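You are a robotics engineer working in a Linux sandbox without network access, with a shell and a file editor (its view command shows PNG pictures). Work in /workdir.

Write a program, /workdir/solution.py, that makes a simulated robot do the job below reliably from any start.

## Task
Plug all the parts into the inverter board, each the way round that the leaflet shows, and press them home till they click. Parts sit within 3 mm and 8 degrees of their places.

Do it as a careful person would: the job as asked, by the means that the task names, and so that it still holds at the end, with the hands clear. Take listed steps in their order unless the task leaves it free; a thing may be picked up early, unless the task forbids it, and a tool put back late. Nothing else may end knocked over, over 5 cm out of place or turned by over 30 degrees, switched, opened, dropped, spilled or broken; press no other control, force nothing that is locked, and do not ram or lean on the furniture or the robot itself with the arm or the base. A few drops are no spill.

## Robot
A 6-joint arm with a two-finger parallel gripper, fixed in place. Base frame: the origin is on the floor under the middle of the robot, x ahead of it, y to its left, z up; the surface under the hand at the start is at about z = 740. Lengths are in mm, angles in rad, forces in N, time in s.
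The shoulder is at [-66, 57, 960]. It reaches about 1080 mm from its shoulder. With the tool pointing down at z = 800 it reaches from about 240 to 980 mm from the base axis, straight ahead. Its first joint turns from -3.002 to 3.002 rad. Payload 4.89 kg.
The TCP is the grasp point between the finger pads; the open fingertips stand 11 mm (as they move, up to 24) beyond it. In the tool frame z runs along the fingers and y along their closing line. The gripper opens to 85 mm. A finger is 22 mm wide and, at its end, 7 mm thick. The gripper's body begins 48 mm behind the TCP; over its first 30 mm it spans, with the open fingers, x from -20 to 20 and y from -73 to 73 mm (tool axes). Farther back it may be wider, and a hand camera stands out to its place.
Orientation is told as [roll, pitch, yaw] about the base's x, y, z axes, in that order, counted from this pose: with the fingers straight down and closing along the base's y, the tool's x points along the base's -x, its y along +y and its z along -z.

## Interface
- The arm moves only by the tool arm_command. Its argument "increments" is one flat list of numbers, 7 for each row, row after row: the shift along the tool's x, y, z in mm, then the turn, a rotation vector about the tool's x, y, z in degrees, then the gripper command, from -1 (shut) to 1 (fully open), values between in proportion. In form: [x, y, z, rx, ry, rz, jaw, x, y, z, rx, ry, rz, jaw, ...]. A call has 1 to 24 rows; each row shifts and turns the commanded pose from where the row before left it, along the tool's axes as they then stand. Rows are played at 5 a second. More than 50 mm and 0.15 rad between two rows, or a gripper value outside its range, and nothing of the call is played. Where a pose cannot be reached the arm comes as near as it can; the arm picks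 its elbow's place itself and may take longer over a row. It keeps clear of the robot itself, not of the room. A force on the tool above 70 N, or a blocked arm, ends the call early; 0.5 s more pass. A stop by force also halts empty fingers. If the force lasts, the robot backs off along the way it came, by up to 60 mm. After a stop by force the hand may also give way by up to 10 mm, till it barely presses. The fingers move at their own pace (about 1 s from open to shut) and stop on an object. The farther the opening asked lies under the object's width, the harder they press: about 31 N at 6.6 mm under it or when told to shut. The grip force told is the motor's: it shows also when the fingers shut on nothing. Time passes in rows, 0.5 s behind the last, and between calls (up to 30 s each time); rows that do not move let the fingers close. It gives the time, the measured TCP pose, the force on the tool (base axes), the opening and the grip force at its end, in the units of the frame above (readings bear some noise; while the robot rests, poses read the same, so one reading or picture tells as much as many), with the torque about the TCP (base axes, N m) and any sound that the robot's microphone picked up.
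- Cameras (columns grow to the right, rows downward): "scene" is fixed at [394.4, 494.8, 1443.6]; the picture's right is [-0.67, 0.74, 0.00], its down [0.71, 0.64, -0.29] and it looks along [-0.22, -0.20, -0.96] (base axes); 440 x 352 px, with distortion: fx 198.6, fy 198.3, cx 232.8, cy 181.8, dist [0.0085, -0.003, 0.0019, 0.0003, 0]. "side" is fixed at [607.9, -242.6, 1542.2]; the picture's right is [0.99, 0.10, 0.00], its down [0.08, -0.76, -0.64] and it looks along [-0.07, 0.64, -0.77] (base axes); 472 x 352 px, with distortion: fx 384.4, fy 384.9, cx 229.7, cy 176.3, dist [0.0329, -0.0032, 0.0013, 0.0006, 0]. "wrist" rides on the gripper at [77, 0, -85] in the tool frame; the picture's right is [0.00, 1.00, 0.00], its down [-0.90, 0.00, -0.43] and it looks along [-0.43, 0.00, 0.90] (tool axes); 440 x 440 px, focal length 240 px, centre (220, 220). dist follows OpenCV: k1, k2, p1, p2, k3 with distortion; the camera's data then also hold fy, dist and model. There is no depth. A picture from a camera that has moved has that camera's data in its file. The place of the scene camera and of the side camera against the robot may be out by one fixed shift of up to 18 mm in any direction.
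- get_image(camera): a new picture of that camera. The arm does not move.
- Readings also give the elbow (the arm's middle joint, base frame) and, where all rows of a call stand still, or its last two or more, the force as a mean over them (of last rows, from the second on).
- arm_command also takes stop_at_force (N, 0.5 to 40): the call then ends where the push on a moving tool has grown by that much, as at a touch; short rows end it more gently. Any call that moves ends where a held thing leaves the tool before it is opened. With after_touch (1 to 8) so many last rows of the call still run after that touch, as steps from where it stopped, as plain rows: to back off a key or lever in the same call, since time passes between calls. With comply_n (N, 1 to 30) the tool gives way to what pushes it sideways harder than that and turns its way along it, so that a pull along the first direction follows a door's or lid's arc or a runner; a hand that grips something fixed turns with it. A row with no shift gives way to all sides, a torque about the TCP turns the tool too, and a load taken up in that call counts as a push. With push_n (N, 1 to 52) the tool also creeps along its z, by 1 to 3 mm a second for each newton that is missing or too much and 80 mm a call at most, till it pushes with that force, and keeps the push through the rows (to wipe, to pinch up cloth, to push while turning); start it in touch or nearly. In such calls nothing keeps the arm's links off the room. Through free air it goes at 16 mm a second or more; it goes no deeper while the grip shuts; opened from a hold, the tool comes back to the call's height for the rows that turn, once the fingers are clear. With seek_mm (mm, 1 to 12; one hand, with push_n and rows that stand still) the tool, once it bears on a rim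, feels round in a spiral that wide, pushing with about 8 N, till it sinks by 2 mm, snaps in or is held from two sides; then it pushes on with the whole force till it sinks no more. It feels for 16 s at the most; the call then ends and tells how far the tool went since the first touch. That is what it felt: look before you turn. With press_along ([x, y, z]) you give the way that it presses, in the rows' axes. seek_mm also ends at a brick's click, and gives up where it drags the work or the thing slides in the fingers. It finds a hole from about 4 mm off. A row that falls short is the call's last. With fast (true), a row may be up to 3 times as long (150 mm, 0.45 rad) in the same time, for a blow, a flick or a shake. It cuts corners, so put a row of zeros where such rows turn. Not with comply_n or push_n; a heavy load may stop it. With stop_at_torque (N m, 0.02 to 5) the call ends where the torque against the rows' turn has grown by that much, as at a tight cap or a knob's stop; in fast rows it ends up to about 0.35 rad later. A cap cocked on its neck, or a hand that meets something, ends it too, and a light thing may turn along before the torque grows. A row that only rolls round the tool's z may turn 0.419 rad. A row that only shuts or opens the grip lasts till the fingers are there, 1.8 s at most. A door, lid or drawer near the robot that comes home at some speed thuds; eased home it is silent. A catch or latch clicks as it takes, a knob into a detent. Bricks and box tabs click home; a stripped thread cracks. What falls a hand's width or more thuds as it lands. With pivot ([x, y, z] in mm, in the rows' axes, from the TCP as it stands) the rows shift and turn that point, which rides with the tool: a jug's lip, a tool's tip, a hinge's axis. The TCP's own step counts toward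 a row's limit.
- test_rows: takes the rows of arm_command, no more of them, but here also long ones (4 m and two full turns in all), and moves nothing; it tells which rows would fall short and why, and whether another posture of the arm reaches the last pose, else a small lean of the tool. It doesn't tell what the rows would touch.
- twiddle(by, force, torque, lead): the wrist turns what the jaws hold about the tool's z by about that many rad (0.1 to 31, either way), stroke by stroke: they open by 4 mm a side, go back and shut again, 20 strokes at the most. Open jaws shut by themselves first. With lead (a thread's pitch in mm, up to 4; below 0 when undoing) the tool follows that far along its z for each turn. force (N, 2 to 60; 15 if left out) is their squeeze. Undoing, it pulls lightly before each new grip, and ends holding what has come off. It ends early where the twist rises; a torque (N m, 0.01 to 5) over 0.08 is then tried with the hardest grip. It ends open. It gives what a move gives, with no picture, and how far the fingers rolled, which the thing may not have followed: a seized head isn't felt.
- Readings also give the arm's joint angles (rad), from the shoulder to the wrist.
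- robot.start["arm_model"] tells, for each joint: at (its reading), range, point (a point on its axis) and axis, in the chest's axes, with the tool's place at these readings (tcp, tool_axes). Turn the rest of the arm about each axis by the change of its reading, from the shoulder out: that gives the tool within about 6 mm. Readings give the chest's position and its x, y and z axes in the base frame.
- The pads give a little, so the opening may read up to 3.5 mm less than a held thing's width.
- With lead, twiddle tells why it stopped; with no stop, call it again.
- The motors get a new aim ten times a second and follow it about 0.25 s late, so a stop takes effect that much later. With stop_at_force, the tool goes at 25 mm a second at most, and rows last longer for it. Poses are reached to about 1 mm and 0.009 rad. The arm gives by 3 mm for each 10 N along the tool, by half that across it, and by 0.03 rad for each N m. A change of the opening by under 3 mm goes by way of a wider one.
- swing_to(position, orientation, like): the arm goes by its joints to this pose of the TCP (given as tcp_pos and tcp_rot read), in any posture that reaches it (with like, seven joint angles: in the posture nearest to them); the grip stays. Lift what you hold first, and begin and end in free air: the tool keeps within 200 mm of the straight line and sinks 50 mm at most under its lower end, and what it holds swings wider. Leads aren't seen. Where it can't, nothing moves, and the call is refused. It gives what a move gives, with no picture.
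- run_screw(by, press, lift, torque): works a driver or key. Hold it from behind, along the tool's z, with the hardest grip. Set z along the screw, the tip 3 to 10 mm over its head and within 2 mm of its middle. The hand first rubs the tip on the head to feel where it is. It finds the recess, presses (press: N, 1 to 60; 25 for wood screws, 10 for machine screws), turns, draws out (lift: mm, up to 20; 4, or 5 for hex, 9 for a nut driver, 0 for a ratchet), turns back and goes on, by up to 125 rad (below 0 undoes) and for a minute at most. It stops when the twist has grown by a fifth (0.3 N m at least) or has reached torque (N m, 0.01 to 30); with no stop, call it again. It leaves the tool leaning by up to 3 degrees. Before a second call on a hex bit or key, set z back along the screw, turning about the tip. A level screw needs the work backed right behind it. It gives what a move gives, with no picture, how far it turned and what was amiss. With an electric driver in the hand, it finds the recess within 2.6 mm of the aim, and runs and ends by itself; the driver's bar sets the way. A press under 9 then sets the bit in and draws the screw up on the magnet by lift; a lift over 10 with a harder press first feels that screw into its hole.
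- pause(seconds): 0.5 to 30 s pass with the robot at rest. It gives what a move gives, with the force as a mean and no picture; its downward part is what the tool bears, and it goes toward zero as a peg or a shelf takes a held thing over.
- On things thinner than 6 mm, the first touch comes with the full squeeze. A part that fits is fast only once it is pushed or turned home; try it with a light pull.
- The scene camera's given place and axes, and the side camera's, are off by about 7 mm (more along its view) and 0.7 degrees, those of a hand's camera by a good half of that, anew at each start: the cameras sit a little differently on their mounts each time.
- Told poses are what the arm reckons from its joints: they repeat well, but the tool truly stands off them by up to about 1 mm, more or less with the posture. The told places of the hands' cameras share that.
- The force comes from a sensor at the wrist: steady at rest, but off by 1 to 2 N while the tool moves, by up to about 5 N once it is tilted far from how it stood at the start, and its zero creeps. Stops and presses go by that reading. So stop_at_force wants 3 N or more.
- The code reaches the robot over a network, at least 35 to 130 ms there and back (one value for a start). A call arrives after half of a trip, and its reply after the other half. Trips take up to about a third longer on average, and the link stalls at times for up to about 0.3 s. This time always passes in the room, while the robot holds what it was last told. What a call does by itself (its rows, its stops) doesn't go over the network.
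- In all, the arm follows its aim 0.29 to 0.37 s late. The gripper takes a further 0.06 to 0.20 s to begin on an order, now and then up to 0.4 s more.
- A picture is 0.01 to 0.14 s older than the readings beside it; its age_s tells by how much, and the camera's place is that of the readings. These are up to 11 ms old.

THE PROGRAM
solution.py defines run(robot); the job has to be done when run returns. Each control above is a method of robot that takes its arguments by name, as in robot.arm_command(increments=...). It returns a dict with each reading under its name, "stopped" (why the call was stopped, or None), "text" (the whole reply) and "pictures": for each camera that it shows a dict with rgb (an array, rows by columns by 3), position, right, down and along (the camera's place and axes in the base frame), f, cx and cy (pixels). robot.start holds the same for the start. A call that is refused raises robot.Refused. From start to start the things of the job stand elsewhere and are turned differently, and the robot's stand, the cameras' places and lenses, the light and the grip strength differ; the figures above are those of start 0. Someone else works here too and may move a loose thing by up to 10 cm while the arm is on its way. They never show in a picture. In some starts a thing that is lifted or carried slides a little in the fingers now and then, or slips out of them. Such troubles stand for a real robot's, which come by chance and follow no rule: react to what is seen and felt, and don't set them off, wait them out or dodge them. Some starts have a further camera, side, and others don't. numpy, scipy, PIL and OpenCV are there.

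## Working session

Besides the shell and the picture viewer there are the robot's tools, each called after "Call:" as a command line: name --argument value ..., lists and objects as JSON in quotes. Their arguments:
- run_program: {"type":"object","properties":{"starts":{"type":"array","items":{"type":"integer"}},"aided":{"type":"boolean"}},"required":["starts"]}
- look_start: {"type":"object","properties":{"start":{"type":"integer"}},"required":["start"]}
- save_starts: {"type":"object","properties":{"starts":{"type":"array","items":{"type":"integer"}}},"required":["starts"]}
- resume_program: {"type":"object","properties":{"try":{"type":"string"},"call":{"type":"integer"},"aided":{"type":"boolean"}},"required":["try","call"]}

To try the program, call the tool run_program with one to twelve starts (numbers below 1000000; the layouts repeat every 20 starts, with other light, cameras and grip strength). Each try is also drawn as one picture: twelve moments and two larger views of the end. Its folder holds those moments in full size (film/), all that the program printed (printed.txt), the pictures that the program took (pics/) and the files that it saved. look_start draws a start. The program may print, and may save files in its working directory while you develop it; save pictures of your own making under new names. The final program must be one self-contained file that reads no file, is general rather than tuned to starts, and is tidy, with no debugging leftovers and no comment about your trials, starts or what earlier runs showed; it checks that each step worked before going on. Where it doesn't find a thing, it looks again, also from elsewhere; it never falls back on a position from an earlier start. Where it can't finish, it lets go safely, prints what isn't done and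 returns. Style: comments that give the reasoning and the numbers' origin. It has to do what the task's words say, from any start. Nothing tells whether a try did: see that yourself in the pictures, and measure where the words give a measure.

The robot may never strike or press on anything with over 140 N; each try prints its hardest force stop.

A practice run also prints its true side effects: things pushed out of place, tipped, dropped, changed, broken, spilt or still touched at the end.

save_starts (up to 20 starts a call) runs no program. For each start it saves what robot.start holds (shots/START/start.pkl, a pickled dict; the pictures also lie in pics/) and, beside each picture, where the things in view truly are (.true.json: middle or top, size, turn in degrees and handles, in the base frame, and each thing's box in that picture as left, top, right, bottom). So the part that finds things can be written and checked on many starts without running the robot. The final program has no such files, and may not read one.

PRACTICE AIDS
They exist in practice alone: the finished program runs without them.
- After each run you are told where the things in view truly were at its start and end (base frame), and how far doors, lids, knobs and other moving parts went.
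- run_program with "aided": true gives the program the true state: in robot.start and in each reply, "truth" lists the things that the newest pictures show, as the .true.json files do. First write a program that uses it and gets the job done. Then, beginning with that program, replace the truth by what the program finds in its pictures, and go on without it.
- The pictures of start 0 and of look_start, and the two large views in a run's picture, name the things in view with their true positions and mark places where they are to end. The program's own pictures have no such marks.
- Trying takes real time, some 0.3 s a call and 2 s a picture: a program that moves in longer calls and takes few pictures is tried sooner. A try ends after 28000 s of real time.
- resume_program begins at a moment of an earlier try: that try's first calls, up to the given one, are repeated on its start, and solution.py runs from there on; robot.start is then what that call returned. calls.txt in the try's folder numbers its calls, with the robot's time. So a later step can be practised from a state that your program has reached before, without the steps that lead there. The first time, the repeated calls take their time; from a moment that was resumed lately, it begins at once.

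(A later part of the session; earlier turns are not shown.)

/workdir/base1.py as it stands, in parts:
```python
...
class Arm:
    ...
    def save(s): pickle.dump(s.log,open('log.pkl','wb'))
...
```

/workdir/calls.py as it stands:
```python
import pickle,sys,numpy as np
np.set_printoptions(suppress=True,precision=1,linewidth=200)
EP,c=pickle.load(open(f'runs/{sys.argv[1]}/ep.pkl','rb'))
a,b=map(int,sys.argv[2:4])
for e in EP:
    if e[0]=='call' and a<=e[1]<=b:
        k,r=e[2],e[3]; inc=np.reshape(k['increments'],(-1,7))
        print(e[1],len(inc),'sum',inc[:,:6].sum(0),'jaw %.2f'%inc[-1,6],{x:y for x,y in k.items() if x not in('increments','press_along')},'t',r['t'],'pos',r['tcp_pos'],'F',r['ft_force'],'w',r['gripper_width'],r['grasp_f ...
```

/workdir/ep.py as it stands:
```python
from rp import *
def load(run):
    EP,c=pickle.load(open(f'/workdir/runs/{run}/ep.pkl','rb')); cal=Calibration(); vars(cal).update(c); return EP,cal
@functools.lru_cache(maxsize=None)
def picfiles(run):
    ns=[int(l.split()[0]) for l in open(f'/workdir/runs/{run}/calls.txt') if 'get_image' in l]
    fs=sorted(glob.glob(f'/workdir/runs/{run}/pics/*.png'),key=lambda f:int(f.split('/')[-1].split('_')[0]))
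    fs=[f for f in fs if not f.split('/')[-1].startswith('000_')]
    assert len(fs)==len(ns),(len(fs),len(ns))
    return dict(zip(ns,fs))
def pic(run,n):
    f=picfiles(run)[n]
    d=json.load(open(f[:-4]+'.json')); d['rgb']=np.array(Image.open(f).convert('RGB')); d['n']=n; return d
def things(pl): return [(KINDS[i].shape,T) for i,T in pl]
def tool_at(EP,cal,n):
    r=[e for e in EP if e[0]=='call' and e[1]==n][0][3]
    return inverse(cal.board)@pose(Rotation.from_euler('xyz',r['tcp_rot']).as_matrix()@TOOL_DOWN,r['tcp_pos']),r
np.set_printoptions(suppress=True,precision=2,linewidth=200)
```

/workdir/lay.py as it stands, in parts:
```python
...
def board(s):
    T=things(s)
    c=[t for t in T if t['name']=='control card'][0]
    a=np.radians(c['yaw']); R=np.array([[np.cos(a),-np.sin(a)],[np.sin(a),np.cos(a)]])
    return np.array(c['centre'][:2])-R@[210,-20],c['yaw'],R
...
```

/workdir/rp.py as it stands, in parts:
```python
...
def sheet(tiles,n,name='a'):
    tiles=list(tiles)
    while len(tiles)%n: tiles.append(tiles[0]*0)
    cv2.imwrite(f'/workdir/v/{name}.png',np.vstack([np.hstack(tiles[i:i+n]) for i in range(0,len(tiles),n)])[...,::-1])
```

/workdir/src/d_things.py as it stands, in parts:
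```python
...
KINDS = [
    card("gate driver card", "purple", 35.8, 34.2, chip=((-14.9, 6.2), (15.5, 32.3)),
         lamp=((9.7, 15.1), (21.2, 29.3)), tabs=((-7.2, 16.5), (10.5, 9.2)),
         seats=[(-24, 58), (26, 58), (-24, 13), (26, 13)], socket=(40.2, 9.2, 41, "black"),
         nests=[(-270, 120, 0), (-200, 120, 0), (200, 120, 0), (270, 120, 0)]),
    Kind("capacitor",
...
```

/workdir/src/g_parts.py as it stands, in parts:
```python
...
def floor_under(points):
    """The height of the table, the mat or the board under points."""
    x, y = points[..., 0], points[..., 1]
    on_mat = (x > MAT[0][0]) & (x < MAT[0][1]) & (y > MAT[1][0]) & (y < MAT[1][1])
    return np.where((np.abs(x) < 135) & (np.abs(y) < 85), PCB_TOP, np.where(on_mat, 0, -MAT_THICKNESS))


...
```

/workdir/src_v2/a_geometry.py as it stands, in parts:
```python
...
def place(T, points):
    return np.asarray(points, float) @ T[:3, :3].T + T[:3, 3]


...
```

```bash
cd /workdir; cat src/g_parts.py
```

```text
# ======================================================================================
# Finding parts in the views, and which way round they are
# ======================================================================================

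# Rounds of a search: poses kept, tries for each, their spread in mm and degrees, skin spacing.
WIDE_SEARCH = [(400, 14, 7, 6, 5.0), (90, 16, 5, 8, 5.0), (40, 30, 4, 9, 5.0), (20, 40, 3, 8, 3.5)]
NEAR_SEARCH = [(12, 50, 2, 6, 3.5), (8, 60, 1.5, 4, 3.5), (6, 60, 1, 3, 2.0), (4, 60, 0.7, 2, 2.0)]
SLIDE_SEARCH = [(12, 60, 5, 12, 3.5), (6, 60, 2.5, 6, 2.0), (3, 60, 1, 3, 2.0)]


def floor_under(points):
    """The height of the table, the mat or the board under points."""
    x, y = points[..., 0], points[..., 1]
    on_mat = (x > MAT[0][0]) & (x < MAT[0][1]) & (y > MAT[1][0]) & (y < MAT[1][1])
    return np.where((np.abs(x) < 135) & (np.abs(y) < 85), PCB_TOP, np.where(on_mat, 0, -MAT_THICKNESS))


def resting(shape, R, point):
    """The pose of a shape that is turned by R and set down with its middle over a point."""
    T = pose(R, point - R @ shape.middle)
    corners = place(T, shape.corners)
    return shifted(T, Z * (floor_under(corners) - corners[:, 2]).max())


def other_ways(kind, T):
    """Poses in which a part fills much the same space as at T, but another way round."""
    quarter = [turn(Z, degrees) for degrees in range(0, 360, 30 if kind.round else 90)]
    ups = [np.eye(3), turn(X, 180)] + ([] if kind.round else [turn(a, d) for a in (X, Y) for d in (90, -90)])
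    # The body is what the eye goes by, not the pins.
    middle = Z * kind.height / 2
    return np.array([T @ pose(up @ R, middle - up @ R @ middle) for up in ups for R in quarter])


def same_way(kind, A, B):
    return any(apart(A, twin)[1] < 35 for twin in both_ways([B], kind.reversible))


def both_ways(poses, allowed=True):
    return [T @ twin for T in poses for twin in (pose(), pose(turn(Z, 180)))[:1 + allowed]]


def stands_in(T, holders, mm, degrees):
    """The one of these poses that T is as near to as that, if any."""
    return next((holder for holder in holders if np.linalg.norm((T - holder)[:3, 3]) < mm and
                 apart(T, holder)[1] < degrees), None)


class Sight:
    """What several views show round one point, beyond the known things."""

    def __init__(self, views, known, point, rng, radius=70, held=False):
        self.evidence = [Evidence(view, known, point, radius, held) for view in views
                         if view.shows(point[None], past_hand=False)[0]]
        self.point, self.rng = point, rng

    def score(self, shape, poses, spacing=2.0):
        return sum((e.score(shape, poses, spacing) for e in self.evidence), np.zeros(len(poses)))

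    def support(self, shape, T):
        """The pixels of a shape at T that are in sight, the share that fit, and their mean score."""
        seen, fitting, gain = sum((e.tally(shape, T) for e in self.evidence), np.zeros(3))
        return seen, fitting / max(seen, 1), gain / max(seen, 1)

    def against(self, shape, T):
        """Whether enough of a shape at T is in sight, and hardly any of it fits."""
        seen, fitting, gain = self.support(shape, T)
        return seen > 200 and fitting + gain < 0.4

    def denies(self, shape, T):
        """Whether the views show clearly that a shape is neither at T nor close to it."""
        return (self.against(shape, T) and
                self.against(shape, self.climb(shape, np.array([T] * 12), SLIDE_SEARCH)[0]))

    def merits(self, kind, poses, edges_met=0):
        """Rates the ways round, in pixels.

        Scores within 3 % of the best are as good, and so are edges within 6 %: then the marks
        decide. A part that fills the space over a nest or a socket most likely stands in it.
        """
        scores, seen = self.score(kind.shape, poses), self.support(kind.shape, poses[0])[0]
        marks = [sum(e.marks_met(kind, T) for e in self.evidence) for T in poses]
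        standing = np.array([stands_in(T, both_ways(kind.nests + kind.seats), 6, 12) is not None for T in poses])
        return (marks - 0.5 * np.maximum(scores.max() - 0.03 * abs(scores.max()) - scores, 0) +
                seen * (0.08 * standing - 0.3 * np.maximum(np.max(edges_met) - 0.06 - edges_met, 0)))

    def climb(self, shape, poses, rounds, freedom=np.eye(6)):
        """Jolts each pose at random and keeps what scores better. The best come first.

        freedom projects the jolts onto the moves that the part is free to make.
        """
        for keep, tries, shift, degrees, spacing in rounds:
            poses = poses[:keep]
            twists = self.rng.normal(size=(len(poses), tries, 6)) * np.repeat([shift, np.radians(degrees)], 3)
            twists = twists @ freedom * np.linspace(0, 1, tries)[:, None]
            turns = Rotation.from_rotvec(twists[..., 3:].reshape(-1, 3)).as_matrix().reshape(-1, tries, 3, 3)
            tried = np.repeat(poses[:, None], tries, axis=1)
            middles = tried[..., :3, :3] @ shape.middle + tried[..., :3, 3] + twists[..., :3]
            tried[..., :3, :3] = turns @ tried[..., :3, :3]
            tried[..., :3, 3] = middles - tried[..., :3, :3] @ shape.middle
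            scores = self.score(shape, tried.reshape(-1, 4, 4), spacing).reshape(-1, tries)
            poses = tried[np.arange(len(poses)), scores.argmax(1)][np.argsort(-scores.max(1))]
        return poses

    def sharpen(self, shape, T, belief=None, reaches=(4, 3, 2, 2, 1.5)):
        """Fits a shape's edges to those in the views.

        belief: a pose known beforehand and its firmness (inverse covariance of a twist about
        the shape's middle). Returns the pose, the doubt of its rim in mm, the share of edges met.
        """
        expected, firmness = belief or (T, np.diag(np.repeat([2.0, np.radians(6)], 3) ** -2))
        for reach in reaches:
            middle = place(T, shape.middle)
            normal, pull = firmness.copy(), firmness @ twist_between(T, expected, shape.middle)
            met, count = 0, 1
            for evidence in self.evidence:
                view = evidence.view
                points, directions, lengths = visible_edges(view, shape, T, evidence.shows)
                if len(points) < 5:
                    continue
                rate, off, clear = find_edges(view, view.tones, points, directions, reach)
                slopes = np.c_[rate, np.cross(points - middle, rate)]
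                # An edge is good to half a pixel, and its errors go together over some 8 mm.
                weights = clear / (1 + (off / (0.4 * reach)) ** 2) ** 2 * (lengths / 8) / 0.5 ** 2
                normal += slopes.T @ (slopes * weights[:, None])
                pull += slopes.T @ (weights * off)
                met, count = met + (lengths * clear * (np.abs(off) < 0.8)).sum(), count + lengths.sum()
            T = twisted(T, np.linalg.solve(normal, pull), middle)
        lever = np.repeat([1, 0.7 * shape.radius], 3)
        doubt = np.linalg.eigvalsh(normal / np.outer(lever, lever))[0] ** -0.5
        return T, doubt, met / count


class Fit:
    """A part's best pose in a sight, and how far it can be trusted.

    The search starts from the hints, and from every way in which the part may rest there.
    """

    def __init__(self, kind, sight, hints=()):
        shape = kind.shape
        seeds = [*hints, *[T for T in kind.nests + kind.seats
                           if np.linalg.norm((T[:3, 3] - sight.point)[:2]) < 25]] * 3
        seeds += [resting(shape, turn(Z, yaw) @ R, sight.point) for yaw in range(0, 360, 15) for R in kind.rests]
        best = sight.climb(shape, np.array(seeds), WIDE_SEARCH + NEAR_SEARCH)[0]
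        rivals = other_ways(kind, sight.sharpen(shape, best)[0])
        rivals = sight.climb(shape, rivals, [(24, 30, 2, 4, 3.5), (24, 30, 1, 2, 3.5)])
        fits = []
        for T in [best, *rivals[np.argsort(-sight.merits(kind, rivals))]]:
            if len(fits) < 4 and not any(same_way(kind, T, other) for other, *_ in fits):
                fits.append(sight.sharpen(shape, T))
        merits = sight.merits(kind, np.array([fit[0] for fit in fits]), np.array([fit[2] for fit in fits]))
        first, *others = np.argsort(-merits)
        self.pose, self.doubt, self.edges_met = fits[first]
        second = next((i for i in others if not same_way(kind, self.pose, fits[i][0])), first)
        self.rival, self.lead = fits[second][0], merits[first] - merits[second]
        self.seen, self.fitting, self.gain = sight.support(shape, self.pose)
        # True parts come to 1.1 to 2.4 in this sum; shadows, nests and print stay under 1.1.
        self.strength = (self.fitting + self.gain + self.edges_met) * (self.gain > 0.1)
        # A shape that is mostly hidden fits too easily. From any side it shows an eighth of its skin.
        whole = shape.skin(2.0)[0][:, 6].sum() / 8 * sum(e.view.scale_at(sight.point) ** 2 for e in sight.evidence)
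        self.strength *= min(1, self.seen / max(0.5 * whole, 150))


def telling(kind, A, B, toward):
    """How well two poses of a part can be told apart from each direction (0 to 1).

    It goes by the patches of one that have nothing of their paint near them in the other.
    """
    skin, seen = kind.shape.skin(2.0)[0], np.zeros(len(toward))
    patches = [np.c_[place(T, skin[:, :3]), 100 * skin[:, 7]] for T in (A, B)]
    for T, own, others in zip((A, B), patches, patches[::-1]):
        lone = skin[KDTree(others).query(own)[0] > 2.5]
        seen += np.maximum(toward @ T[:3, :3] @ lone[:, 3:6].T - 0.15, 0) @ lone[:, 6]
    return seen / (seen.max() + 1)


def likely_places(kind, views, known, count):
    """Where on the table the views agree in showing the part's paint, unaccounted for."""
    x, y = np.meshgrid(np.arange(*TABLE[0], 5.0), np.arange(*TABLE[1], 5.0))
    points = np.dstack([x, y, x])
    points[..., 2] = floor_under(points) + 14
    votes, weights = np.zeros(x.shape), np.zeros(x.shape)
    for view in views:
        evidence, blur = Evidence(view, known), 6 * view.f / view.eye[2]
        maps = np.dstack([np.maximum(evidence.gain[PAINT[kind.paint]], 0), evidence.open]).astype(np.float32)
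        found = sample(cv2.GaussianBlur(maps, (0, 0), blur), view.project(points), cv2.BORDER_CONSTANT)
        # From afar, or at a flat angle, a view tells less.
        weight = np.maximum(unit(view.eye - points)[..., 2], 0) ** 3 * (view.local(points)[..., 2] > 30)
        votes, weights = votes + weight * found[..., 0], weights + weight * found[..., 1]
    votes /= weights + 0.4
    for _ in range(count):
        index = np.unravel_index(votes.argmax(), votes.shape)
        if votes[index] < 0.04:
            return
        yield points[index]
        votes[np.linalg.norm(points - points[index], axis=2) < 28] = 0


def held_pose(kind, view, known, expected, rng):
    """The pose of a part in the hand, from one view. None if the view shows no such part.

    The pads fix all but a slide and a turn in their own plane, and a round part's roll. One view
    tells distance poorly, so the fit is tied to the expected pose unless the view is against it.
    """
    shape, (x, y, z) = kind.shape, view.tool[:3, :3].T
    sight = Sight([view], known, place(expected, shape.middle), rng, held=True)
    moves = np.array([np.r_[x, 0, 0, 0], np.r_[z, 0, 0, 0], np.r_[0, 0, 0, y],
                      np.r_[0, 0, 0, expected[:3, 2] * kind.round]])
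    leeway = moves * np.array([1.5, 1.5, np.radians(3), np.radians(6)])[:, None]
    firmness = np.linalg.inv(leeway.T @ leeway + np.diag(np.repeat([0.6, np.radians(0.7)], 3) ** 2))
    if sight.against(shape, expected):
        expected = sight.climb(shape, np.array([expected] * 12), SLIDE_SEARCH, moves.T @ moves)[0]
    # Edges catch only from close by: so also start from where a slide would take it, and from
    # beside a card's thin edge.
    fits = [sight.sharpen(shape, shifted(expected, by), (expected, firmness))
            for by in (0, -3.5 * Z, 3.5 * z, 0.7 * y, -0.7 * y)]
    poses, edges_met = np.array([fit[0] for fit in fits]), np.array([fit[2] for fit in fits])
    merits = edges_met + sight.score(shape, poses) / max(sight.support(shape, expected)[0], 600)
    merits[0] += 0.05
    T = poses[merits.argmax()]
    log('    held', twist_between(expected, T, shape.middle) @ np.kron(np.diag([1, 57.3]), view.tool[:3, :3]), merits, np.array(sight.support(shape, T)))
    return None if sight.denies(shape, T) else T


def board_shift(view, things, point):
    """How far the board round a point shows in a view from where it is reckoned to be.

    The arm's told poses are out by a millimetre or so that changes with its posture.
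    """
    def shows(points):
        seen = view.shows(points)
        for shape, T in things:
            seen &= ~shape.hides(place(inverse(T), points), place(inverse(T), view.eye))
        return seen

    points, directions, lengths = visible_edges(view, BOARD_EDGES, pose(), shows)
    nearness = lengths / 8 * np.exp(-(np.linalg.norm(points - point, axis=1) / 90) ** 2)
    shift = np.zeros(3)
    for reach in (4, 3, 2, 2) if len(points) else ():
        rate, off, clear = find_edges(view, view.plain_tones, points + shift, directions, reach)
        weights = nearness * clear / (1 + (off / (0.4 * reach)) ** 2) ** 2 / 0.7 ** 2
        shift += np.linalg.solve(rate.T @ (rate * weights[:, None]) + np.eye(3), rate.T @ (weights * off) - shift)
    return shift
```

```bash
cd /workdir; export OMP_NUM_THREADS=1; cat > t.py <<'E'
from ep import *
tiles=[]
for run,ns in(('014_start14',[480,474,483]),('014_start9',None)):
    pf=picfiles(run); ks=sorted(pf)
    if ns is None:
        EP,cal=load(run); ns=[e[1] for e in EP if e[0]=='fit' and KINDS[e[2]].name=='relay' and e[1]>100][:3]
    for n in ns:
        k=min(ks,key=lambda k:abs(k-n)); print(run,k); tiles.append(pic(run,k)['rgb'])
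sheet(tiles,3)
E
python3 t.py; cat src/i_room.py src/c_kinematics.py
```

```text
014_start14 480
014_start14 474
014_start14 483
014_start9 299
014_start9 301
014_start9 303

# ======================================================================================
# Keeping clear of things: routes and viewpoints
# ======================================================================================

BERTH = 12.0  # kept on the way, where the arm lags and cuts corners by a few mm
GROUND = Blocks(GROUND_SHAPES)
COLUMN = Shape([Prism(circle(90, *SHOULDER[:2]), 0, SHOULDER[2] + 90, "any", smooth=True)])
# Loose parts may be anywhere by now. None is taller than this, so all sideways moves pass over it.
CLUTTER = Blocks([(TABLE_SHAPE, pose(None, 58 * Z))])
# The same for a part that is not accounted for, and may lie on the board.
ON_BOARD = Shape([box(span(280), span(180), (0, 105), "any")])


class Room:
    """The bench with the given things on it, [(shape, pose), ...].

    mishaps: tool poses at which a step has failed.
    """

    def __init__(self, calibration, things, mishaps=()):
        self.board, self.base, self.mishaps = calibration.board, inverse(calibration.board), mishaps
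        self.things = Blocks([*FIXTURES, (COLUMN, self.base), *things])

    def joints(self, T):
        return joints_for(self.board @ T)

    def mishaps_at(self, T):
        return sum(np.less(apart(T, other), (30, 25)).all() for other in self.mishaps)

    def gaps(self, poses, opening, load=None, ground=GROUND):
        """The least gap to the things, and to the ground, of the robot at these poses.

        load: points of a held part in the tool's frame. Out of reach counts as no gap at all.
        """
        hand = hand_balls(round(opening))
        # Only the fingers' shape is known closely; the rest gets a margin, the arm a larger one.
        hand = hand + np.outer(np.arange(len(hand)) >= 2 * len(FINGER), (0, 0, 0, 2))
        if load is not None:
            hand = np.vstack([hand, np.c_[load, np.ones(len(load))]])
        everything = []
        for T in poses:
            q = self.joints(T)
            if q is None:
                return -99.0, -99.0
            arm = arm_balls(q)
            everything += [np.c_[place(T, hand[:, :3]), hand[:, 3]],
                           np.c_[place(self.base, arm[:, :3]), arm[:, 3] + 8]]
        everything = np.vstack(everything)
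        return tuple(blocks.gaps(everything[:, :3], everything[:, 3], 2 * BERTH).min()
                     for blocks in (self.things, ground))

    def glides(self, A, B, length):
        """Ways from A to B: the tool turns as the joints would; it goes straight, or as they would."""
        first, last = self.joints(A), self.joints(B)
        if first is None or last is None:
            yield rows_between(A, B, length)
            return
        for straight in (True, False):
            count = len(rows_between(A, B, length))
            while True:
                shares = np.linspace(0, 1, count + 1)
                poses = [self.base @ chain(first + share * (last - first))[0] for share in shares]
                if straight:
                    poses = [pose(T[:3, :3], between(A, B, share)[:3, 3]) for T, share in zip(poses, shares)]
                excess = (np.array([apart(*pair) for pair in itertools.pairwise(poses)]) /
                          (length, ROW_TURN)).max()
                if excess <= 1.001:
                    break
                count = math.ceil(count * excess)
            joints = [self.joints(T) for T in poses]
            if all(q is not None for q in joints) and np.abs(np.diff(joints, axis=0)).max() < 0.4:
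                yield poses[1:]

    def leg(self, A, B, opening, load, upright=None):
        """Rows of a clear way from A to B, or None. An upright leg gives its lower end."""
        ground, berth, length = CLUTTER, BERTH, ROW_LENGTH
        if upright is not None:
            # Close to its end the way can be no wider than that is.
            ground, berth, length = GROUND, min(BERTH, min(self.gaps([upright], opening, load)) - 1.5), 25
        for poses in self.glides(A, B, length):
            halfway = [between(a, b, 0.5) for a, b in zip([A, *poses], poses)]
            if min(self.gaps(poses + halfway, opening, load, ground)) >= berth:
                return poses
        return None

    def raised(self, T, height, opening, load=None):
        """T lifted till the hand and its load are that high, and drawn in till it is in reach."""
        hand = hand_balls(round(opening))
        lowest = (place(T, hand[:, :3])[:, 2] - hand[:, 3]).min()
        if load is not None:
            lowest = min(lowest, place(T, load)[:, 2].min())
        inward = unit((place(self.base, SHOULDER) - T[:3, 3]) * (1, 1, 0))
        for drawn in (0, 15, 30, 60, 100, 150, -30, -60, -100):
            lifted = shifted(T, max(height - lowest, 0) * Z + drawn * inward)
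            if self.joints(lifted) is not None:
                return lifted
        return T

    def route(self, start, goal, opening, load=None):
        """Rows from start to goal, no higher than they need be; None if no way is found."""
        if min(self.gaps([goal], opening, load)) < 1:
            return None
        direct = self.leg(start, goal, opening, load)
        if direct:
            return direct
        for height in (70, 100, 125, 160, 220, 320):
            up, over = (self.raised(T, height, opening, load) for T in (start, goal))
            legs = [self.leg(start, up, opening, load, start), self.leg(up, over, opening, load),
                    self.leg(over, goal, opening, load, goal)]
            if all(legs):
                # A row of rest at each corner keeps the arm from cutting it.
                return [*legs[0], up, *legs[1], over, *legs[2]]
        return None

    def hidden_share(self, points, eye):
        """The share of the points that things hide from an eye."""
        rays = points[:, None] + np.arange(8, 130, 4)[:, None] * unit(eye - points)[:, None]
        return (self.things.gaps(rays.reshape(-1, 3), 0, 1).reshape(len(points), -1) < 1).any(1).mean()

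    def viewpoints(self, tool, point, distances, merit, rng, count=1500):
        """Tool poses from which the open hand's camera sees a point, the better ones first.

        merit rates the tool's axes and the directions from the point to the camera; the time to
        get there from tool, and a leaning hand, count against it.
        """
        yaws = np.where(rng.random(count) < 0.5, heading(tool[:3, 1]) - 90 + rng.normal(0, 15, count),
                        rng.uniform(0, 360, count))
        leans = rng.normal(0, 1, (count, 3)) * (1, 1, 0) * rng.uniform(0, 0.45, (count, 1))
        axes = (Rotation.from_rotvec(leans) * Rotation.from_rotvec(np.outer(np.radians(yaws), Z))).as_matrix()
        axes = axes @ TOOL_DOWN
        # The point goes into the picture's upper half, or between the open fingers.
        slants = np.where(rng.random((count, 1)) < 0.75, rng.uniform((-0.4, -0.5), (0.4, -0.05), (count, 2)),
                          rng.uniform((-0.06, -0.05), (0.06, 0.25), (count, 2)))
        toward = -np.einsum("nij,nj->ni", axes @ MOUNT[:3, :3], unit(np.c_[slants, np.ones(count)]))
        eyes = point + toward * rng.uniform(*distances, (count, 1))
        places = eyes - axes @ MOUNT[:3, 3]
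        rows = np.maximum(np.linalg.norm(places - tool[:3, 3], axis=1) / ROW_LENGTH,
                          angles_to(axes, tool[:3, :3]) / ROW_TURN)
        merits = merit(axes, toward) - 0.015 * rows - 0.3 * (leans ** 2).sum(1)
        around = point + 10 * ball_of_directions(14)[:7]
        for i in np.argsort(-merits):
            T = pose(axes[i], places[i])
            # So much is free that the fingers may shut there: their tips go 13 mm farther out.
            if (self.joints(T) is not None and min(self.gaps([T], FULL_OPENING, None, CLUTTER)) > BERTH + 4
                    and self.hidden_share(around, eyes[i]) < 0.3):
                yield T


def angles_to(axes, R):
    """Degrees between each of several rotations and one more."""
    return np.degrees(np.arccos(np.clip((np.einsum("nij,ij->n", axes, R) - 1) / 2, -1, 1)))


def novelty(toward, point, views):
    """Merit of directions to look from: aslant by about 30 degrees, and unlike those before."""
    merit = -((np.degrees(np.arccos(toward[:, 2])) - 32) / 35) ** 2
    earlier = [unit(view.eye - point) for view in views if view.shows(point[None])[0]]
    if earlier:
        nearest = np.degrees(np.arccos(np.clip(toward @ np.transpose(earlier), -1, 1))).min(1)
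        merit += 1.5 * np.minimum(nearest / 55, 1)
    return merit

# ======================================================================================
# The arm's kinematics. Link lengths and joint ranges are those of the robot's arm model.
# ======================================================================================

SHOULDER = np.array([60.0, 0.0, 960.0])  # where the first two axes meet
UPPER_ARM, FOREARM, SIDE_OFFSET, WRIST_OFFSET, HAND = 425.0, 392.0, 134.0, 100.0, 242.0
# The ranges, less a margin; the elbow and the fifth joint also keep off their singular ends.
JOINTS_LOW = np.array([-2.9, -1.6, 0.22, -1.1, 0.35, -3.0])
JOINTS_HIGH = np.array([2.9, 1.9, 2.8, 4.7, 2.8, 3.0])


def joints_for(T):
    """Joint angles for a tool pose, elbow up and wrist as at the start; None if out of reach."""
    z = T[:3, 2]
    w = T[:3, 3] - HAND * z - SHOULDER
    far = math.hypot(w[0], w[1])
    if far < SIDE_OFFSET + 40:
        return None
    q1 = math.atan2(w[1], w[0]) - math.asin(SIDE_OFFSET / far)
    c, s = math.cos(q1), math.sin(q1)
    out, side = z[0] * c + z[1] * s, z[1] * c - z[0] * s
    slope = math.atan2(-out, -z[2])  # of the link between the fourth and the fifth joint
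    x = w[0] * c + w[1] * s - WRIST_OFFSET * math.cos(slope)
    h = w[2] + WRIST_OFFSET * math.sin(slope)
    bend = (x * x + h * h - UPPER_ARM ** 2 - FOREARM ** 2) / (2 * UPPER_ARM * FOREARM)
    if abs(bend) >= 1:
        return None
    q3 = math.acos(bend)
    q2 = math.atan2(x, h) - math.atan2(FOREARM * math.sin(q3), UPPER_ARM + FOREARM * bend)
    link = np.array([c * math.cos(slope), s * math.cos(slope), -math.sin(slope)])
    q = np.array([q1, q2, q3, q2 + q3 - slope, math.acos(max(-1.0, min(1.0, side))),
                  math.atan2(T[:3, 1] @ link, -T[:3, 0] @ link)])
    return q if (q > JOINTS_LOW).all() and (q < JOINTS_HIGH).all() else None


def chain(q):
    """The tool's pose at these joint angles, and the middles of the elbow and the three wrists."""
    out, side = level(math.degrees(q[0])), level(math.degrees(q[0]) + 90)
    elbow = SHOULDER + UPPER_ARM * (math.sin(q[1]) * out + math.cos(q[1]) * Z)
    forearm_end = elbow + FOREARM * (math.sin(q[1] + q[2]) * out + math.cos(q[1] + q[2]) * Z)
    slope = q[1] + q[2] - q[3]
    link = math.cos(slope) * out - math.sin(slope) * Z
    ahead = -math.sin(slope) * out - math.cos(slope) * Z
    z = math.cos(q[4]) * side + math.sin(q[4]) * ahead
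    across = math.cos(q[4]) * ahead - math.sin(q[4]) * side
    x = -math.cos(q[5]) * link - math.sin(q[5]) * across
    y = math.sin(q[5]) * link - math.cos(q[5]) * across
    second = forearm_end + SIDE_OFFSET * side
    third = second + WRIST_OFFSET * link
    return pose(np.array([x, y, z]).T, third + HAND * z), np.array([elbow, forearm_end, second, third])
```

View /workdir/v/a.png

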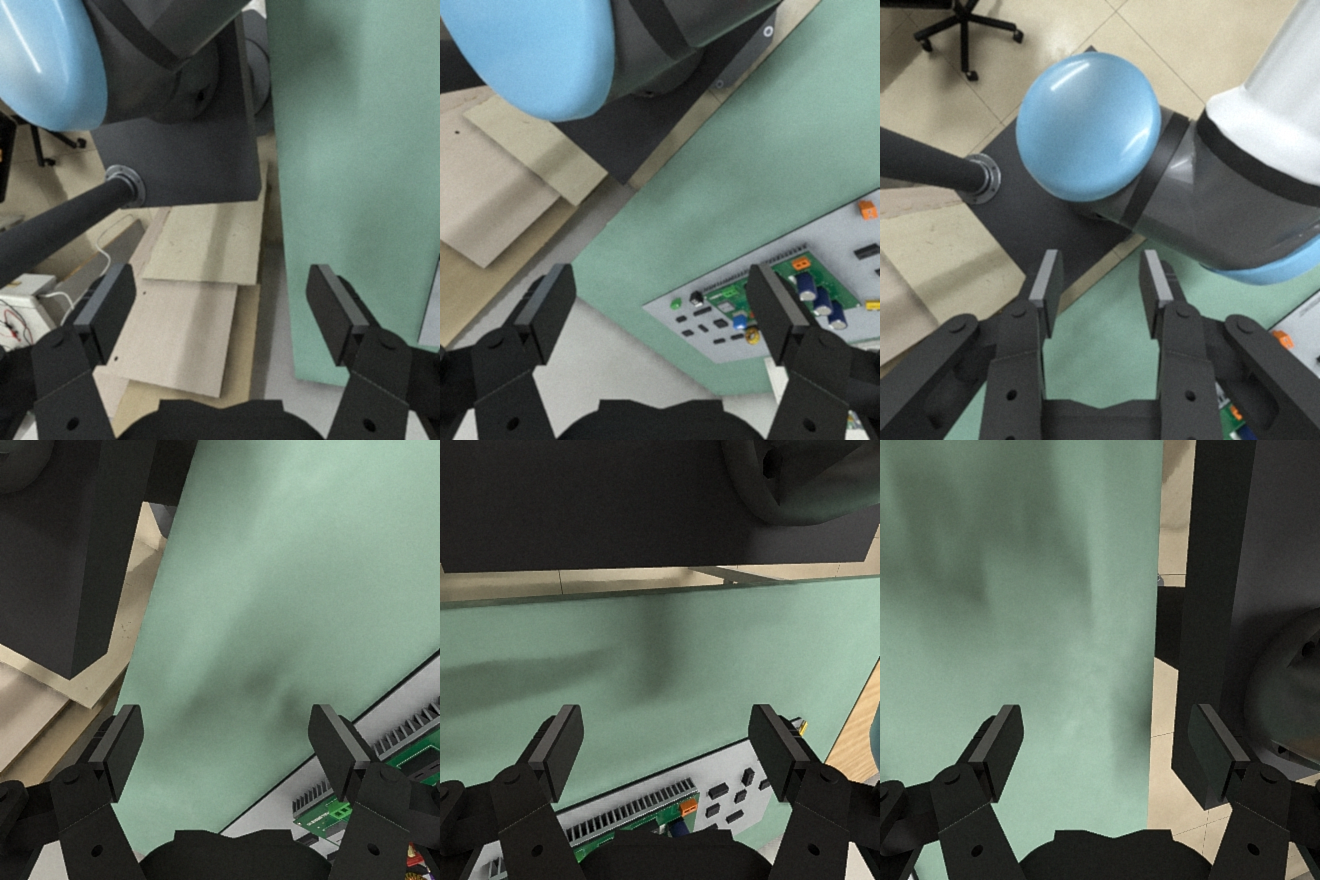

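```bash
cd /workdir; export OMP_NUM_THREADS=1; cat > t.py <<'E'
from ep import *
import collections
rows=collections.defaultdict(list)
NM={'round capacitor':'capacitor','black relay':'relay','yellow fuse':'fuse'}
for run in sorted(glob.glob('runs/01[34]_start*')):
    EP,cal=load(run.split('/')[1]); truth=None
    for e in EP:
        if e[0]=='pic' and e[2]: 
            truth=(truth or {}); 
            for t in e[2]: truth[(t['name'],t.get('id',tuple(np.round(np.array(t['centre'])/15))))]=t
        if e[0]=='fit':
            k=KINDS[e[2]]; f=e[5]
            if f['strength']<1.0: continue
            m=place(cal.board@f['pose'],k.shape.middle)
            d=min([np.linalg.norm(t['centre']-m) for t in truth.values() if NM.get(t['name'],t['name'])==k.name]+[999])
            c=place(f['pose'],k.shape.corners); low=(c[:,2]-floor_under(c)).min()
            rows[k.name,d<12].append((f['edges_met'],low,f['strength'],len(e[3][0])))
for key in sorted(rows):
    a=np.array(rows[key]); print(key,len(a),'edges',np.percentile(a[:,0],[0,1,5,50,100]),'low',np.percentile(a[:,1],[0,1,50,99,100]),'str',np.percentile(a[:,2],[0,5,50,100]))
E
python3 t.py; python3 calls.py 014_start9 303 318 150
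```

```text
('capacitor', np.False_) 2 edges [0.41 0.41 0.41 0.42 0.44] low [-27.74 -27.59 -20.01 -12.43 -12.28] str [1.77 1.79 1.97 2.18]
('capacitor', np.True_) 420 edges [0.27 0.37 0.63 0.8  0.96] low [-6.5  -4.77 -0.5   4.72  5.71] str [1.36 1.84 2.26 2.68]
('control card', np.False_) 6 edges [0.3  0.3  0.31 0.36 0.58] low [-29.67 -29.56 -11.78  15.04  15.38] str [1.37 1.38 1.46 1.79]
('control card', np.True_) 193 edges [0.28 0.33 0.42 0.69 0.91] low [-13.94 -12.14   0.91   2.54   2.92] str [1.34 1.58 2.14 2.62]
('current sensor', np.False_) 5 edges [0.38 0.38 0.39 0.52 0.64] low [-2.69 -2.35  6.15  7.85  7.88] str [1.02 1.02 1.1  2.3 ]
('current sensor', np.True_) 228 edges [0.36 0.56 0.74 0.84 0.95] low [-12.17  -4.77  -0.08   1.84   2.13] str [1.02 2.29 2.48 2.66]
('fuse', np.False_) 6 edges [0.32 0.33 0.35 0.45 0.61] low [-23.52 -22.62   3.15  15.08  15.29] str [1.14 1.16 1.72 2.06]
('fuse', np.True_) 389 edges [0.33 0.43 0.54 0.78 0.94] low [-14.33  -8.17   0.18   3.73   6.63] str [1.01 1.76 2.39 2.7 ]
('gate driver card', np.False_) 1 edges [0.33 0.33 0.33 0.33 0.33] low [-7.18 -7.18 -7.18 -7.18 -7.18] str [1.2 1.2 1.2 1.2]
('gate driver card', np.True_) 544 edges [0.35 0.44 0.5  0.66 0.95] low [-8.65 -4.01  1.33  3.01  6.35] str [1.18 1.51 1.95 2.38]
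('green terminal block', np.False_) 3 edges [0.27 0.27 0.3  0.56 0.61] low [12.38 12.44 15.37 16.37 16.39] str [1.61 1.61 1.64 1.77]
('green terminal block', np.True_) 189 edges [0.29 0.34 0.55 0.79 0.94] low [-15.6   -2.07  -0.09   7.12   7.94] str [1.07 1.92 2.38 2.65]
('orange terminal block', np.True_) 154 edges [0.33 0.46 0.56 0.83 0.97] low [-6.59 -5.77  0.    7.8  10.27] str [1.28 1.71 2.35 2.67]
('relay', np.False_) 159 edges [0.05 0.07 0.09 0.14 0.78] low [-41.34 -38.24  59.61 359.62 371.55] str [1.   1.16 1.79 1.99]
('relay', np.True_) 112 edges [0.28 0.3  0.34 0.76 0.96] low [-9.93 -8.73  0.06  5.69  9.66] str [1.56 1.74 2.18 2.64]
('ring choke', np.False_) 17 edges [0.22 0.23 0.24 0.3  0.53] low [-46.78 -46.48 -19.09   4.42   5.19] str [1.03 1.06 1.31 2.02]
('ring choke', np.True_) 271 edges [0.35 0.41 0.63 0.77 0.92] low [-18.04  -6.95   0.05   2.41   3.43] str [1.69 1.98 2.29 2.59]
304 18 sum [ 64.9 -43.9  23.5 -21.2 -12.6 120.5] jaw 1.00 {} t 613.0 pos [236.7, -119.9, 841.6] F [0.0, 0.1, 0.7] w 85.3 0.1  None
306 11 sum [ 72.7  38.2 -33.   42.1 -22.2  35.6] jaw 1.00 {} t 616.6 pos [231.4, -37.7, 884.3] F [-2.2, 0.0, -0.7] w 85.3 0.0  None
308 15 sum [ -44.3 -137.2   35.7  -60.2   17.6  -30.9] jaw 1.00 {} t 620.5 pos [142.0, -150.2, 873.0] F [0.4, -0.1, 0.3] w 85.3 0.1  None
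309 3 sum [  4.    3.7 -11.   -0.    0.    0. ] jaw 1.00 {} t 621.4 pos [142.1, -150.4, 874.2] F [0.6, -0.2, 0.0] w 85.3 0.1  None
310 3 sum [ 3.6  3.3 -9.9 -0.  -0.   0. ] jaw 1.00 {} t 622.4 pos [142.1, -150.3, 874.2] F [0.5, -0.3, 0.4] w 85.3 0.0  None
311 3 sum [ 3.6  3.3 -9.9 -0.  -0.   0. ] jaw 1.00 {} t 623.4 pos [142.1, -150.4, 874.2] F [0.7, -0.7, 0.3] w 85.3 0.1  None
312 3 sum [-19.9  10.7   8.2   2.6  -0.7   0. ] jaw 1.00 {} t 624.8 pos [163.7, -154.1, 864.0] F [-0.1, -0.9, 0.4] w 85.3 0.0  None
314 8 sum [ 62.2 122.3 -23.3  21.1 -16.8  25.5] jaw 1.00 {} t 626.5 pos [196.9, -105.3, 881.3] F [0.0, 0.0, 0.7] w 85.3 0.0  None
315 3 sum [-0. -0.  0.  0. -0.  0.] jaw 1.00 {} t 627.8 pos [197.0, -105.5, 881.3] F [-0.2, -0.3, 0.4] w 85.3 0.0  None
316 1 sum [-0. -0.  0.  0. -0. -0.] jaw 1.00 {} t 628.8 pos [197.0, -105.5, 881.3] F [0.0, -0.1, 0.5] w 85.3 0.0  None
317 5 sum [ 42.7  59.4 -10.5  10.8 -16.3  -0.3] jaw 1.00 {} t 629.8 pos [197.0, -105.5, 881.3] F [-0.2, -0.2, 0.4] w 85.3 0.1  None
318 3 sum [-0.  0.  0. -0. -0.  0.] jaw 1.00 {} t 631.1 pos [197.0, -105.5, 881.3] F [-0.1, -0.1, 0.5] w 85.3 0.1  None
```

```bash
cd /workdir; ls runs/014_start9/film | head -20; python3 - <<'E'
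from PIL import Image
import glob
fs=[sorted(glob.glob(f'/workdir/runs/014_start{s}/film/*'))[i] for s,i in((9,7),(14,7),(16,3),(15,3))]
print(fs)
ims=[Image.open(f).convert('RGB') for f in fs]; print(ims[0].size)
w,h=640,480
S=Image.new('RGB',(2*w,2*h))
for i,im in enumerate(ims): S.paste(im.resize((w,h)),(i%2*w,i//2*h))
S.save('/workdir/v/a.png')
E
sed -n 1,239p src/d_things.py | grep -n -A60 "^TABLE\|^MAT" | head -120
```

```text
00_0s.png
01_43s.png
02_101s.png
03_144s.png
04_204s.png
05_291s.png
06_366s.png
07_505s.png
08_694s.png
09_857s.png
10_1006s.png
11_1156s.png
['/workdir/runs/014_start9/film/07_505s.png', '/workdir/runs/014_start14/film/07_745s.png', '/workdir/runs/014_start16/film/03_117s.png', '/workdir/runs/014_start15/film/03_139s.png']
(640, 400)
13:MAT = ((-390, 390), (-115, 250))
14:TABLE = ((-600, 600), (-370, 465))
15-
16-
17-class Kind:
18-    """A kind of part.
19-
20-    seats: where its sockets are, with their size, the height of their tops and their paint.
21-    nests: the black holders on the mat that fit it, each with its turn in degrees.
22-    grips: where the pads may bear: closing axis, ranges of x, y and z, what it costs, and the
23-    frame that these are told in if that is not the part's.
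24-    A keyed part's pins fit one way round only; a reversible part is right either way round.
25-    """
26-
27-    def __init__(self, name, prisms, seats, socket, nests, grips, keyed=False, reversible=False):
28-        self.name, self.shape, self.keyed, self.reversible = name, Shape(prisms), keyed, reversible
29-        self.paint, self.round = prisms[0].paint, prisms[0].smooth and prisms[0].axes[2, 2] == 1
30-        self.pin_length, self.height = -self.shape.corners[:, 2].min(), self.shape.corners[:, 2].max()
31-        self.grips = grips
32-        width, depth, top, paint = socket
33-        self.seats = [pose(None, (x, y, top)) for x, y in seats]
34-        self.sockets = [box(span(width, x), span(depth, y), (PCB_TOP - 1, top), paint) for x, y in seats]
35-        # A nest is a copy of the socket, 1.5 mm larger, without the top millimetre's lead-in.
36-        top -= PCB_TOP + 0.9
37-        self.nests = [pose(turn(Z, degrees), (x, y, top)) for x, y, degrees in nests]
38-        self.nest_boxes = [box(span((depth if degrees else width) + 1.5, x),
39-                               span((width if degrees else depth) + 1.5, y), (-1, top), "black")
40-                           for x, y, degrees in nests]
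41-
42-    @functools.cached_property
43-    def marked(self):
44-        """Which points of the fine skin lie on the body, but differ from its main paint."""
45-        skin, _ = self.shape.skin(1.2)
46-        on_body = Shape(self.shape.solids[:1]).gap(skin[:, :3] - 0.7 * skin[:, 3:6]) < 0
47-        return on_body & (skin[:, 2] > 1) & ~np.isin(skin[:, 7], (PAINT[self.paint], PAINT["any"]))
48-
49-    @functools.cached_property
50-    def lying(self):
51-        """The turns that lay the part on each of its sides."""
52-        return [turn(X, 90) @ turn(Z, roll) for roll in range(0, 360, 45 if self.round else 90)]
53-
54-    @functools.cached_property
55-    def rests(self):
56-        """The turns in which it may be found: upright, upside down, on a side, or propped."""
57-        turns = [np.eye(3), turn(X, 180), *self.lying]
58-        blocks = self.shape.blocks
59-        weight_at = np.average(blocks[:, :3], axis=0, weights=blocks[:, 12:15].prod(1))
60-        faces = ConvexHull(self.shape.corners).equations
61-        for normal, offset in zip(faces[:, :3], faces[:, 3]):
62-            foot = weight_at - (normal @ weight_at + offset) * normal
63-            stable = (faces[:, :3] @ foot + faces[:, 3]).max() < 0.01
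64-            if stable and all(R[2] @ normal > -0.88 for R in turns):
65-                turns.append(turn(np.cross(normal, -Z), np.degrees(np.arccos(-normal[2]))))
66-        return turns
67-
68-
69-def pins(places, length, width=1.4, depth=1.4):
70-    return [box(span(width, x), span(depth), (-length, 0), "metal", crisp=width > 5) for x in places]
71-
72-
73-def card(name, paint, width, height, chip, lamp, tabs, **more):
74-    chip_x, chip_z = chip
--
167:MAT_SHAPE = Shape([box(*MAT, (-MAT_THICKNESS, 0), "mat"),
168-                   box(MAT[0], span(0.2, MAT[1][0]), (-MAT_THICKNESS, 0), "black"),
169-                   box(MAT[0], span(0.2, MAT[1][1]), (-MAT_THICKNESS, 0), "black"),
170-                   box(span(0.2, MAT[0][0]), MAT[1], (-MAT_THICKNESS, 0), "black"),
171-                   box(span(0.2, MAT[0][1]), MAT[1], (-MAT_THICKNESS, 0), "black"),
172-                   box((-378, -285), (-110, -96), (-1, 0), "black")])
173-# The table stands in a corner of the room. Nothing lower than its top is of use to the arm.
174:TABLE_SHAPE = Shape([box(span(4000), span(4000), (-300, -MAT_THICKNESS), "table")])
175-WALLS = Shape([box(span(4000), (TABLE[1][1], 900), (-MAT_THICKNESS, 1500), "any"),
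176-               box((TABLE[0][1], 1100), span(4000), (-MAT_THICKNESS, 1500), "any")])
177-# The leaflet, 420 by 325 mm, stands just behind the mat and leans back by 28 degrees.
178-LEAFLET = Shape([box(span(422), (0, 80), (-10, 328), "any")])
179-GROUND_SHAPES = [(MAT_SHAPE, pose()), (TABLE_SHAPE, pose())]
180-FIXTURES = [(BOARD, pose()), (WALLS, pose()), (LEAFLET, pose(turn(X, -28.3), (0, 253, -MAT_THICKNESS)))]
181-
182-# ======================================================================================
183-# The hand and the arm, as balls
184-# ======================================================================================
185-
186-FULL_OPENING, PAD_WIDTH, PAD_LENGTH = 85.0, 22.0, 37.5
187-# The wrist camera in the tool's frame, as the robot tells it: right, down, along, place.
188-MOUNT = pose(np.array([[0, 1, 0], [-0.9028, 0, -0.43], [-0.43, 0, 0.9028]]).T, (76.9, 0, -83.6))
189-
190-
191-def fingertip(opening):
192-    """How far the fingertips stand beyond the TCP: they swing on links of 57.5 mm."""
193-    return math.sqrt(57.5 ** 2 - (37 - (85.4 - opening) / 2) ** 2) - 33
194-
195-
196-def balls(x, y, z, radius):
197-    """Balls that fill a box, as rows of middle and radius."""
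198-    def spread(low, high):
199-        inner = max(high - low - 2 * radius, 0)
200-        return (low + high) / 2 + np.linspace(-0.5, 0.5, math.ceil(inner / (1.6 * radius)) + 1) * inner
201-
202-    return np.array([(*p, radius) for p in itertools.product(spread(*x), spread(*y), spread(*z))])
203-
204-
205-def rod(a, b, radius):
206-    count = math.ceil(np.linalg.norm(np.subtract(b, a)) / (1.2 * radius)) + 1
207-    return np.c_[np.linspace(a, b, count), np.full(count, radius)]
208-
209-
210-# A finger, with y counted out from the pad's face and z from its tip: the tip's corners, the
211-# pad, the stiffener behind it, the knuckle.
212-FINGER = np.vstack([[(x, y, 0, 0) for x in (-11, -5.5, 0, 5.5, 11) for y in (0, 7.5)],
213-                    balls((-11, 11), (0, 7.5), (-12, 0), 2),
214-                    balls((-11, 11), (0, 7.5), (-39, -10), 3.75),
215-                    balls((-8, 8), (6, 14), (-38, -7), 4),
216-                    balls((-12, 12), (10, 22), (-42, -29), 6),
217-                    balls((-14, 14), (0, 32), (-58, -37), 7)])
218-# Palm, motor, coupling and force sensor; then the camera with its strut.
219-PALM = np.vstack([balls((-24, 24), (-38, 38), (-100, -62), 13), rod((0, 0, -108), (0, 0, -205), 43),
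220-                  balls((66, 104), (-18, 18), (-114, -76), 10), rod((40, 0, -125), (80, 0, -105), 10)])
221-
222-
223-@functools.lru_cache(maxsize=None)
```

View /workdir/v/a.png

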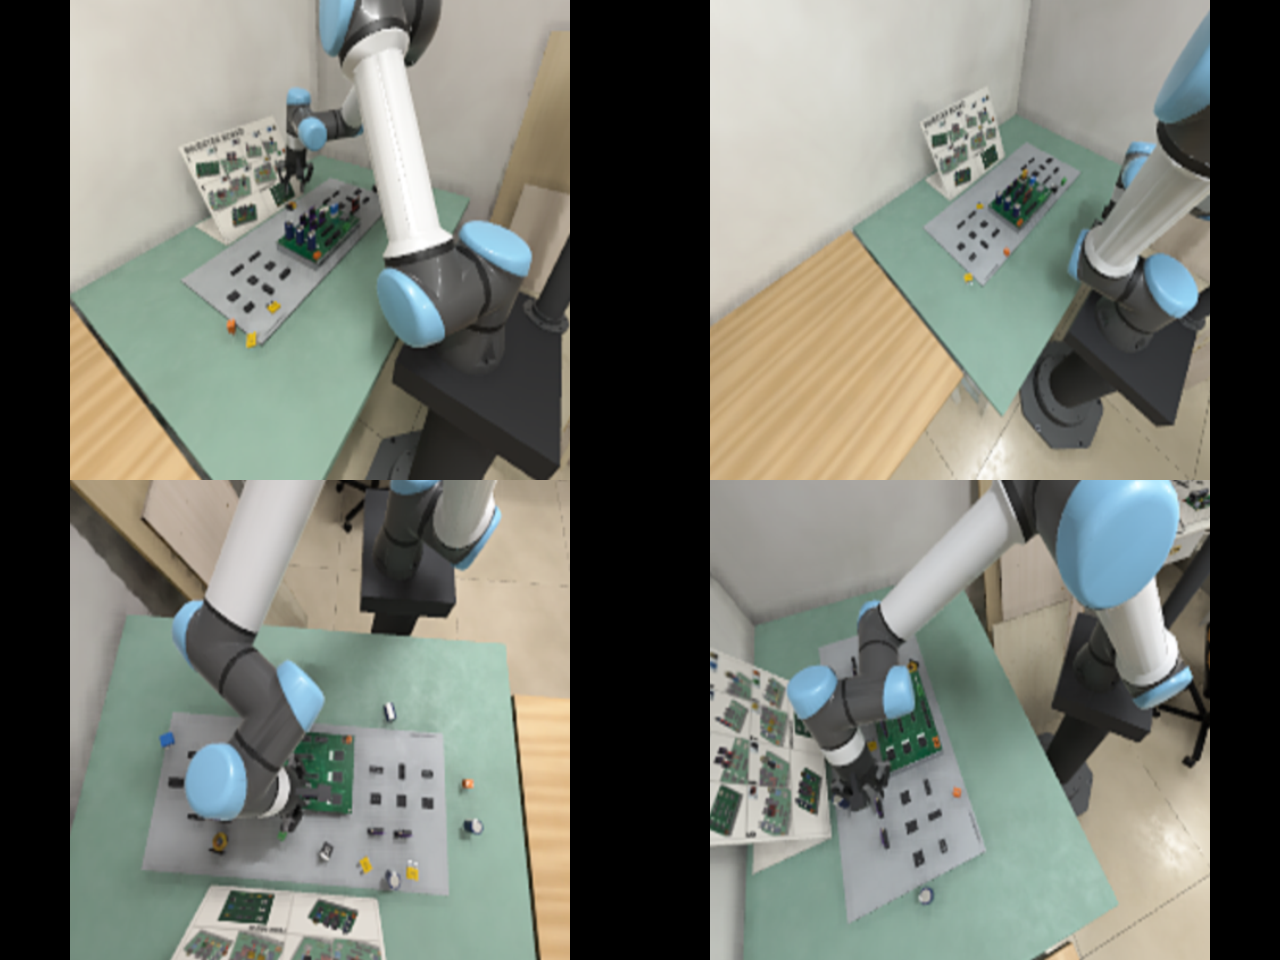

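```bash
cd /workdir; grep -n "^capacitor\|^current" runs/014_start6/log.txt; awk '/^capacitor/{c++} c==1' runs/014_start6/log.txt | cut -c1-190 | head -40; grep -n "final" runs/014_start6/log.txt | sed -n 5,7p
```

```text
89:capacitor 265
106:capacitor 326
123:capacitor 379
140:current sensor 430
capacitor 265
  fit 1 [-326 -142 6.0] [0.92 0.38 -0.00] dbt,lead,str [0.77 294 1.92]
  fit 2 [-326 -142 6.7] [0.17 0.98 -0.01] dbt,lead,str [0.23 1079 2.61]
  fit 3 [-326 -142 6.4] [0.18 0.98 -0.01] dbt,lead,str [0.19 661 2.55]
      #146 truth-inspected [-0.74 -0.15 0.41] tilt 90/91
  plan seat [-94.0 -36.0 38.0] 6.0 30.0 [6.0 6.0] lean [31.0 60.0]
  last look [0.18 -0.22 0.61 -0.93 0.11 0.28] [0.88 0.91 0.51]
  at part False [-0.37 -0.20 0.53]
  width 29.7 30.0 [-0.78 0.21 3.2]
    held [-1.02 -0.01 0.83 1.67 -0.96 -0.63] [0.97 0.94 0.41 0.90 0.92] [4483 0.69 0.15]
      #156 truth-expected [0.15 -0.92 -0.26] tilt 0/0 | -result [0.19 -0.72 1.03] tilt 0/1
    held [-0.10 0.07 -0.03 -0.41 -0.29 0.26] [0.92 0.75 0.35 0.85 0.84] [4491 0.66 0.11]
      #158 truth-expected [-0.05 -0.59 0.16] tilt 0/1 | -result [-0.00 -0.68 0.23] tilt 0/1
  lined up shift [0.19 -0.04 -0.11] off [1.11 0.60 -0.21 0.54 -0.31 -0.42] aim-tool [-1.15 -0.20 0.16]
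  before touch [0.10 -0.52 9.4 -0.03 0.06 -0.43]
  touch True False [0.07 -0.18 4.6 -0.03 0.06 -0.32] [-1.06 2.05 -1.20]
  seek stopped in row 1: it sank and bears again, or is held from two sides; the commanded pose i True [-0.83 -1.67 -0.92 -1.68 0.10 2.68] [-1.28 2.54 1.90]
298:  final current sensor [2771 0.85 0.57] [613 300]
299:  final ring choke [3429 0.84 0.66] [274 274]
300:  final control card [4215 0.69 0.42] [337 -430]
```

```bash
cd /workdir; grep -c "no clear way" runs/014_start*/log.txt; grep -h "pressed\|nudge\|holds\|not in\|HEARD" runs/014_start*/log.txt | cut -c1-150; ls runs/014_start6; 
```

```text
runs/014_start11/log.txt:0
runs/014_start14/log.txt:5
runs/014_start15/log.txt:0
runs/014_start16/log.txt:0
runs/014_start18/log.txt:0
runs/014_start19/log.txt:0
runs/014_start3/log.txt:0
runs/014_start6/log.txt:0
runs/014_start8/log.txt:0
runs/014_start9/log.txt:0
  not in [3.0 0.88 0.15 0.05 1.25 -1.53]
  holds
  pressed True [-1.95 0.75 1.25]
  nudge [-57.0 107 27.9] [71.5 19.2 0.00] [0.00 0.00 -1.00]
  nudged True [51.3 13.8 -0.19]
capacitor: the capacitor is not in the hand as it was; looking again.
      HEARD thud
calls.txt
ep.pkl
film
film.png
log.txt
pics
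printed.txt
solution.py
```

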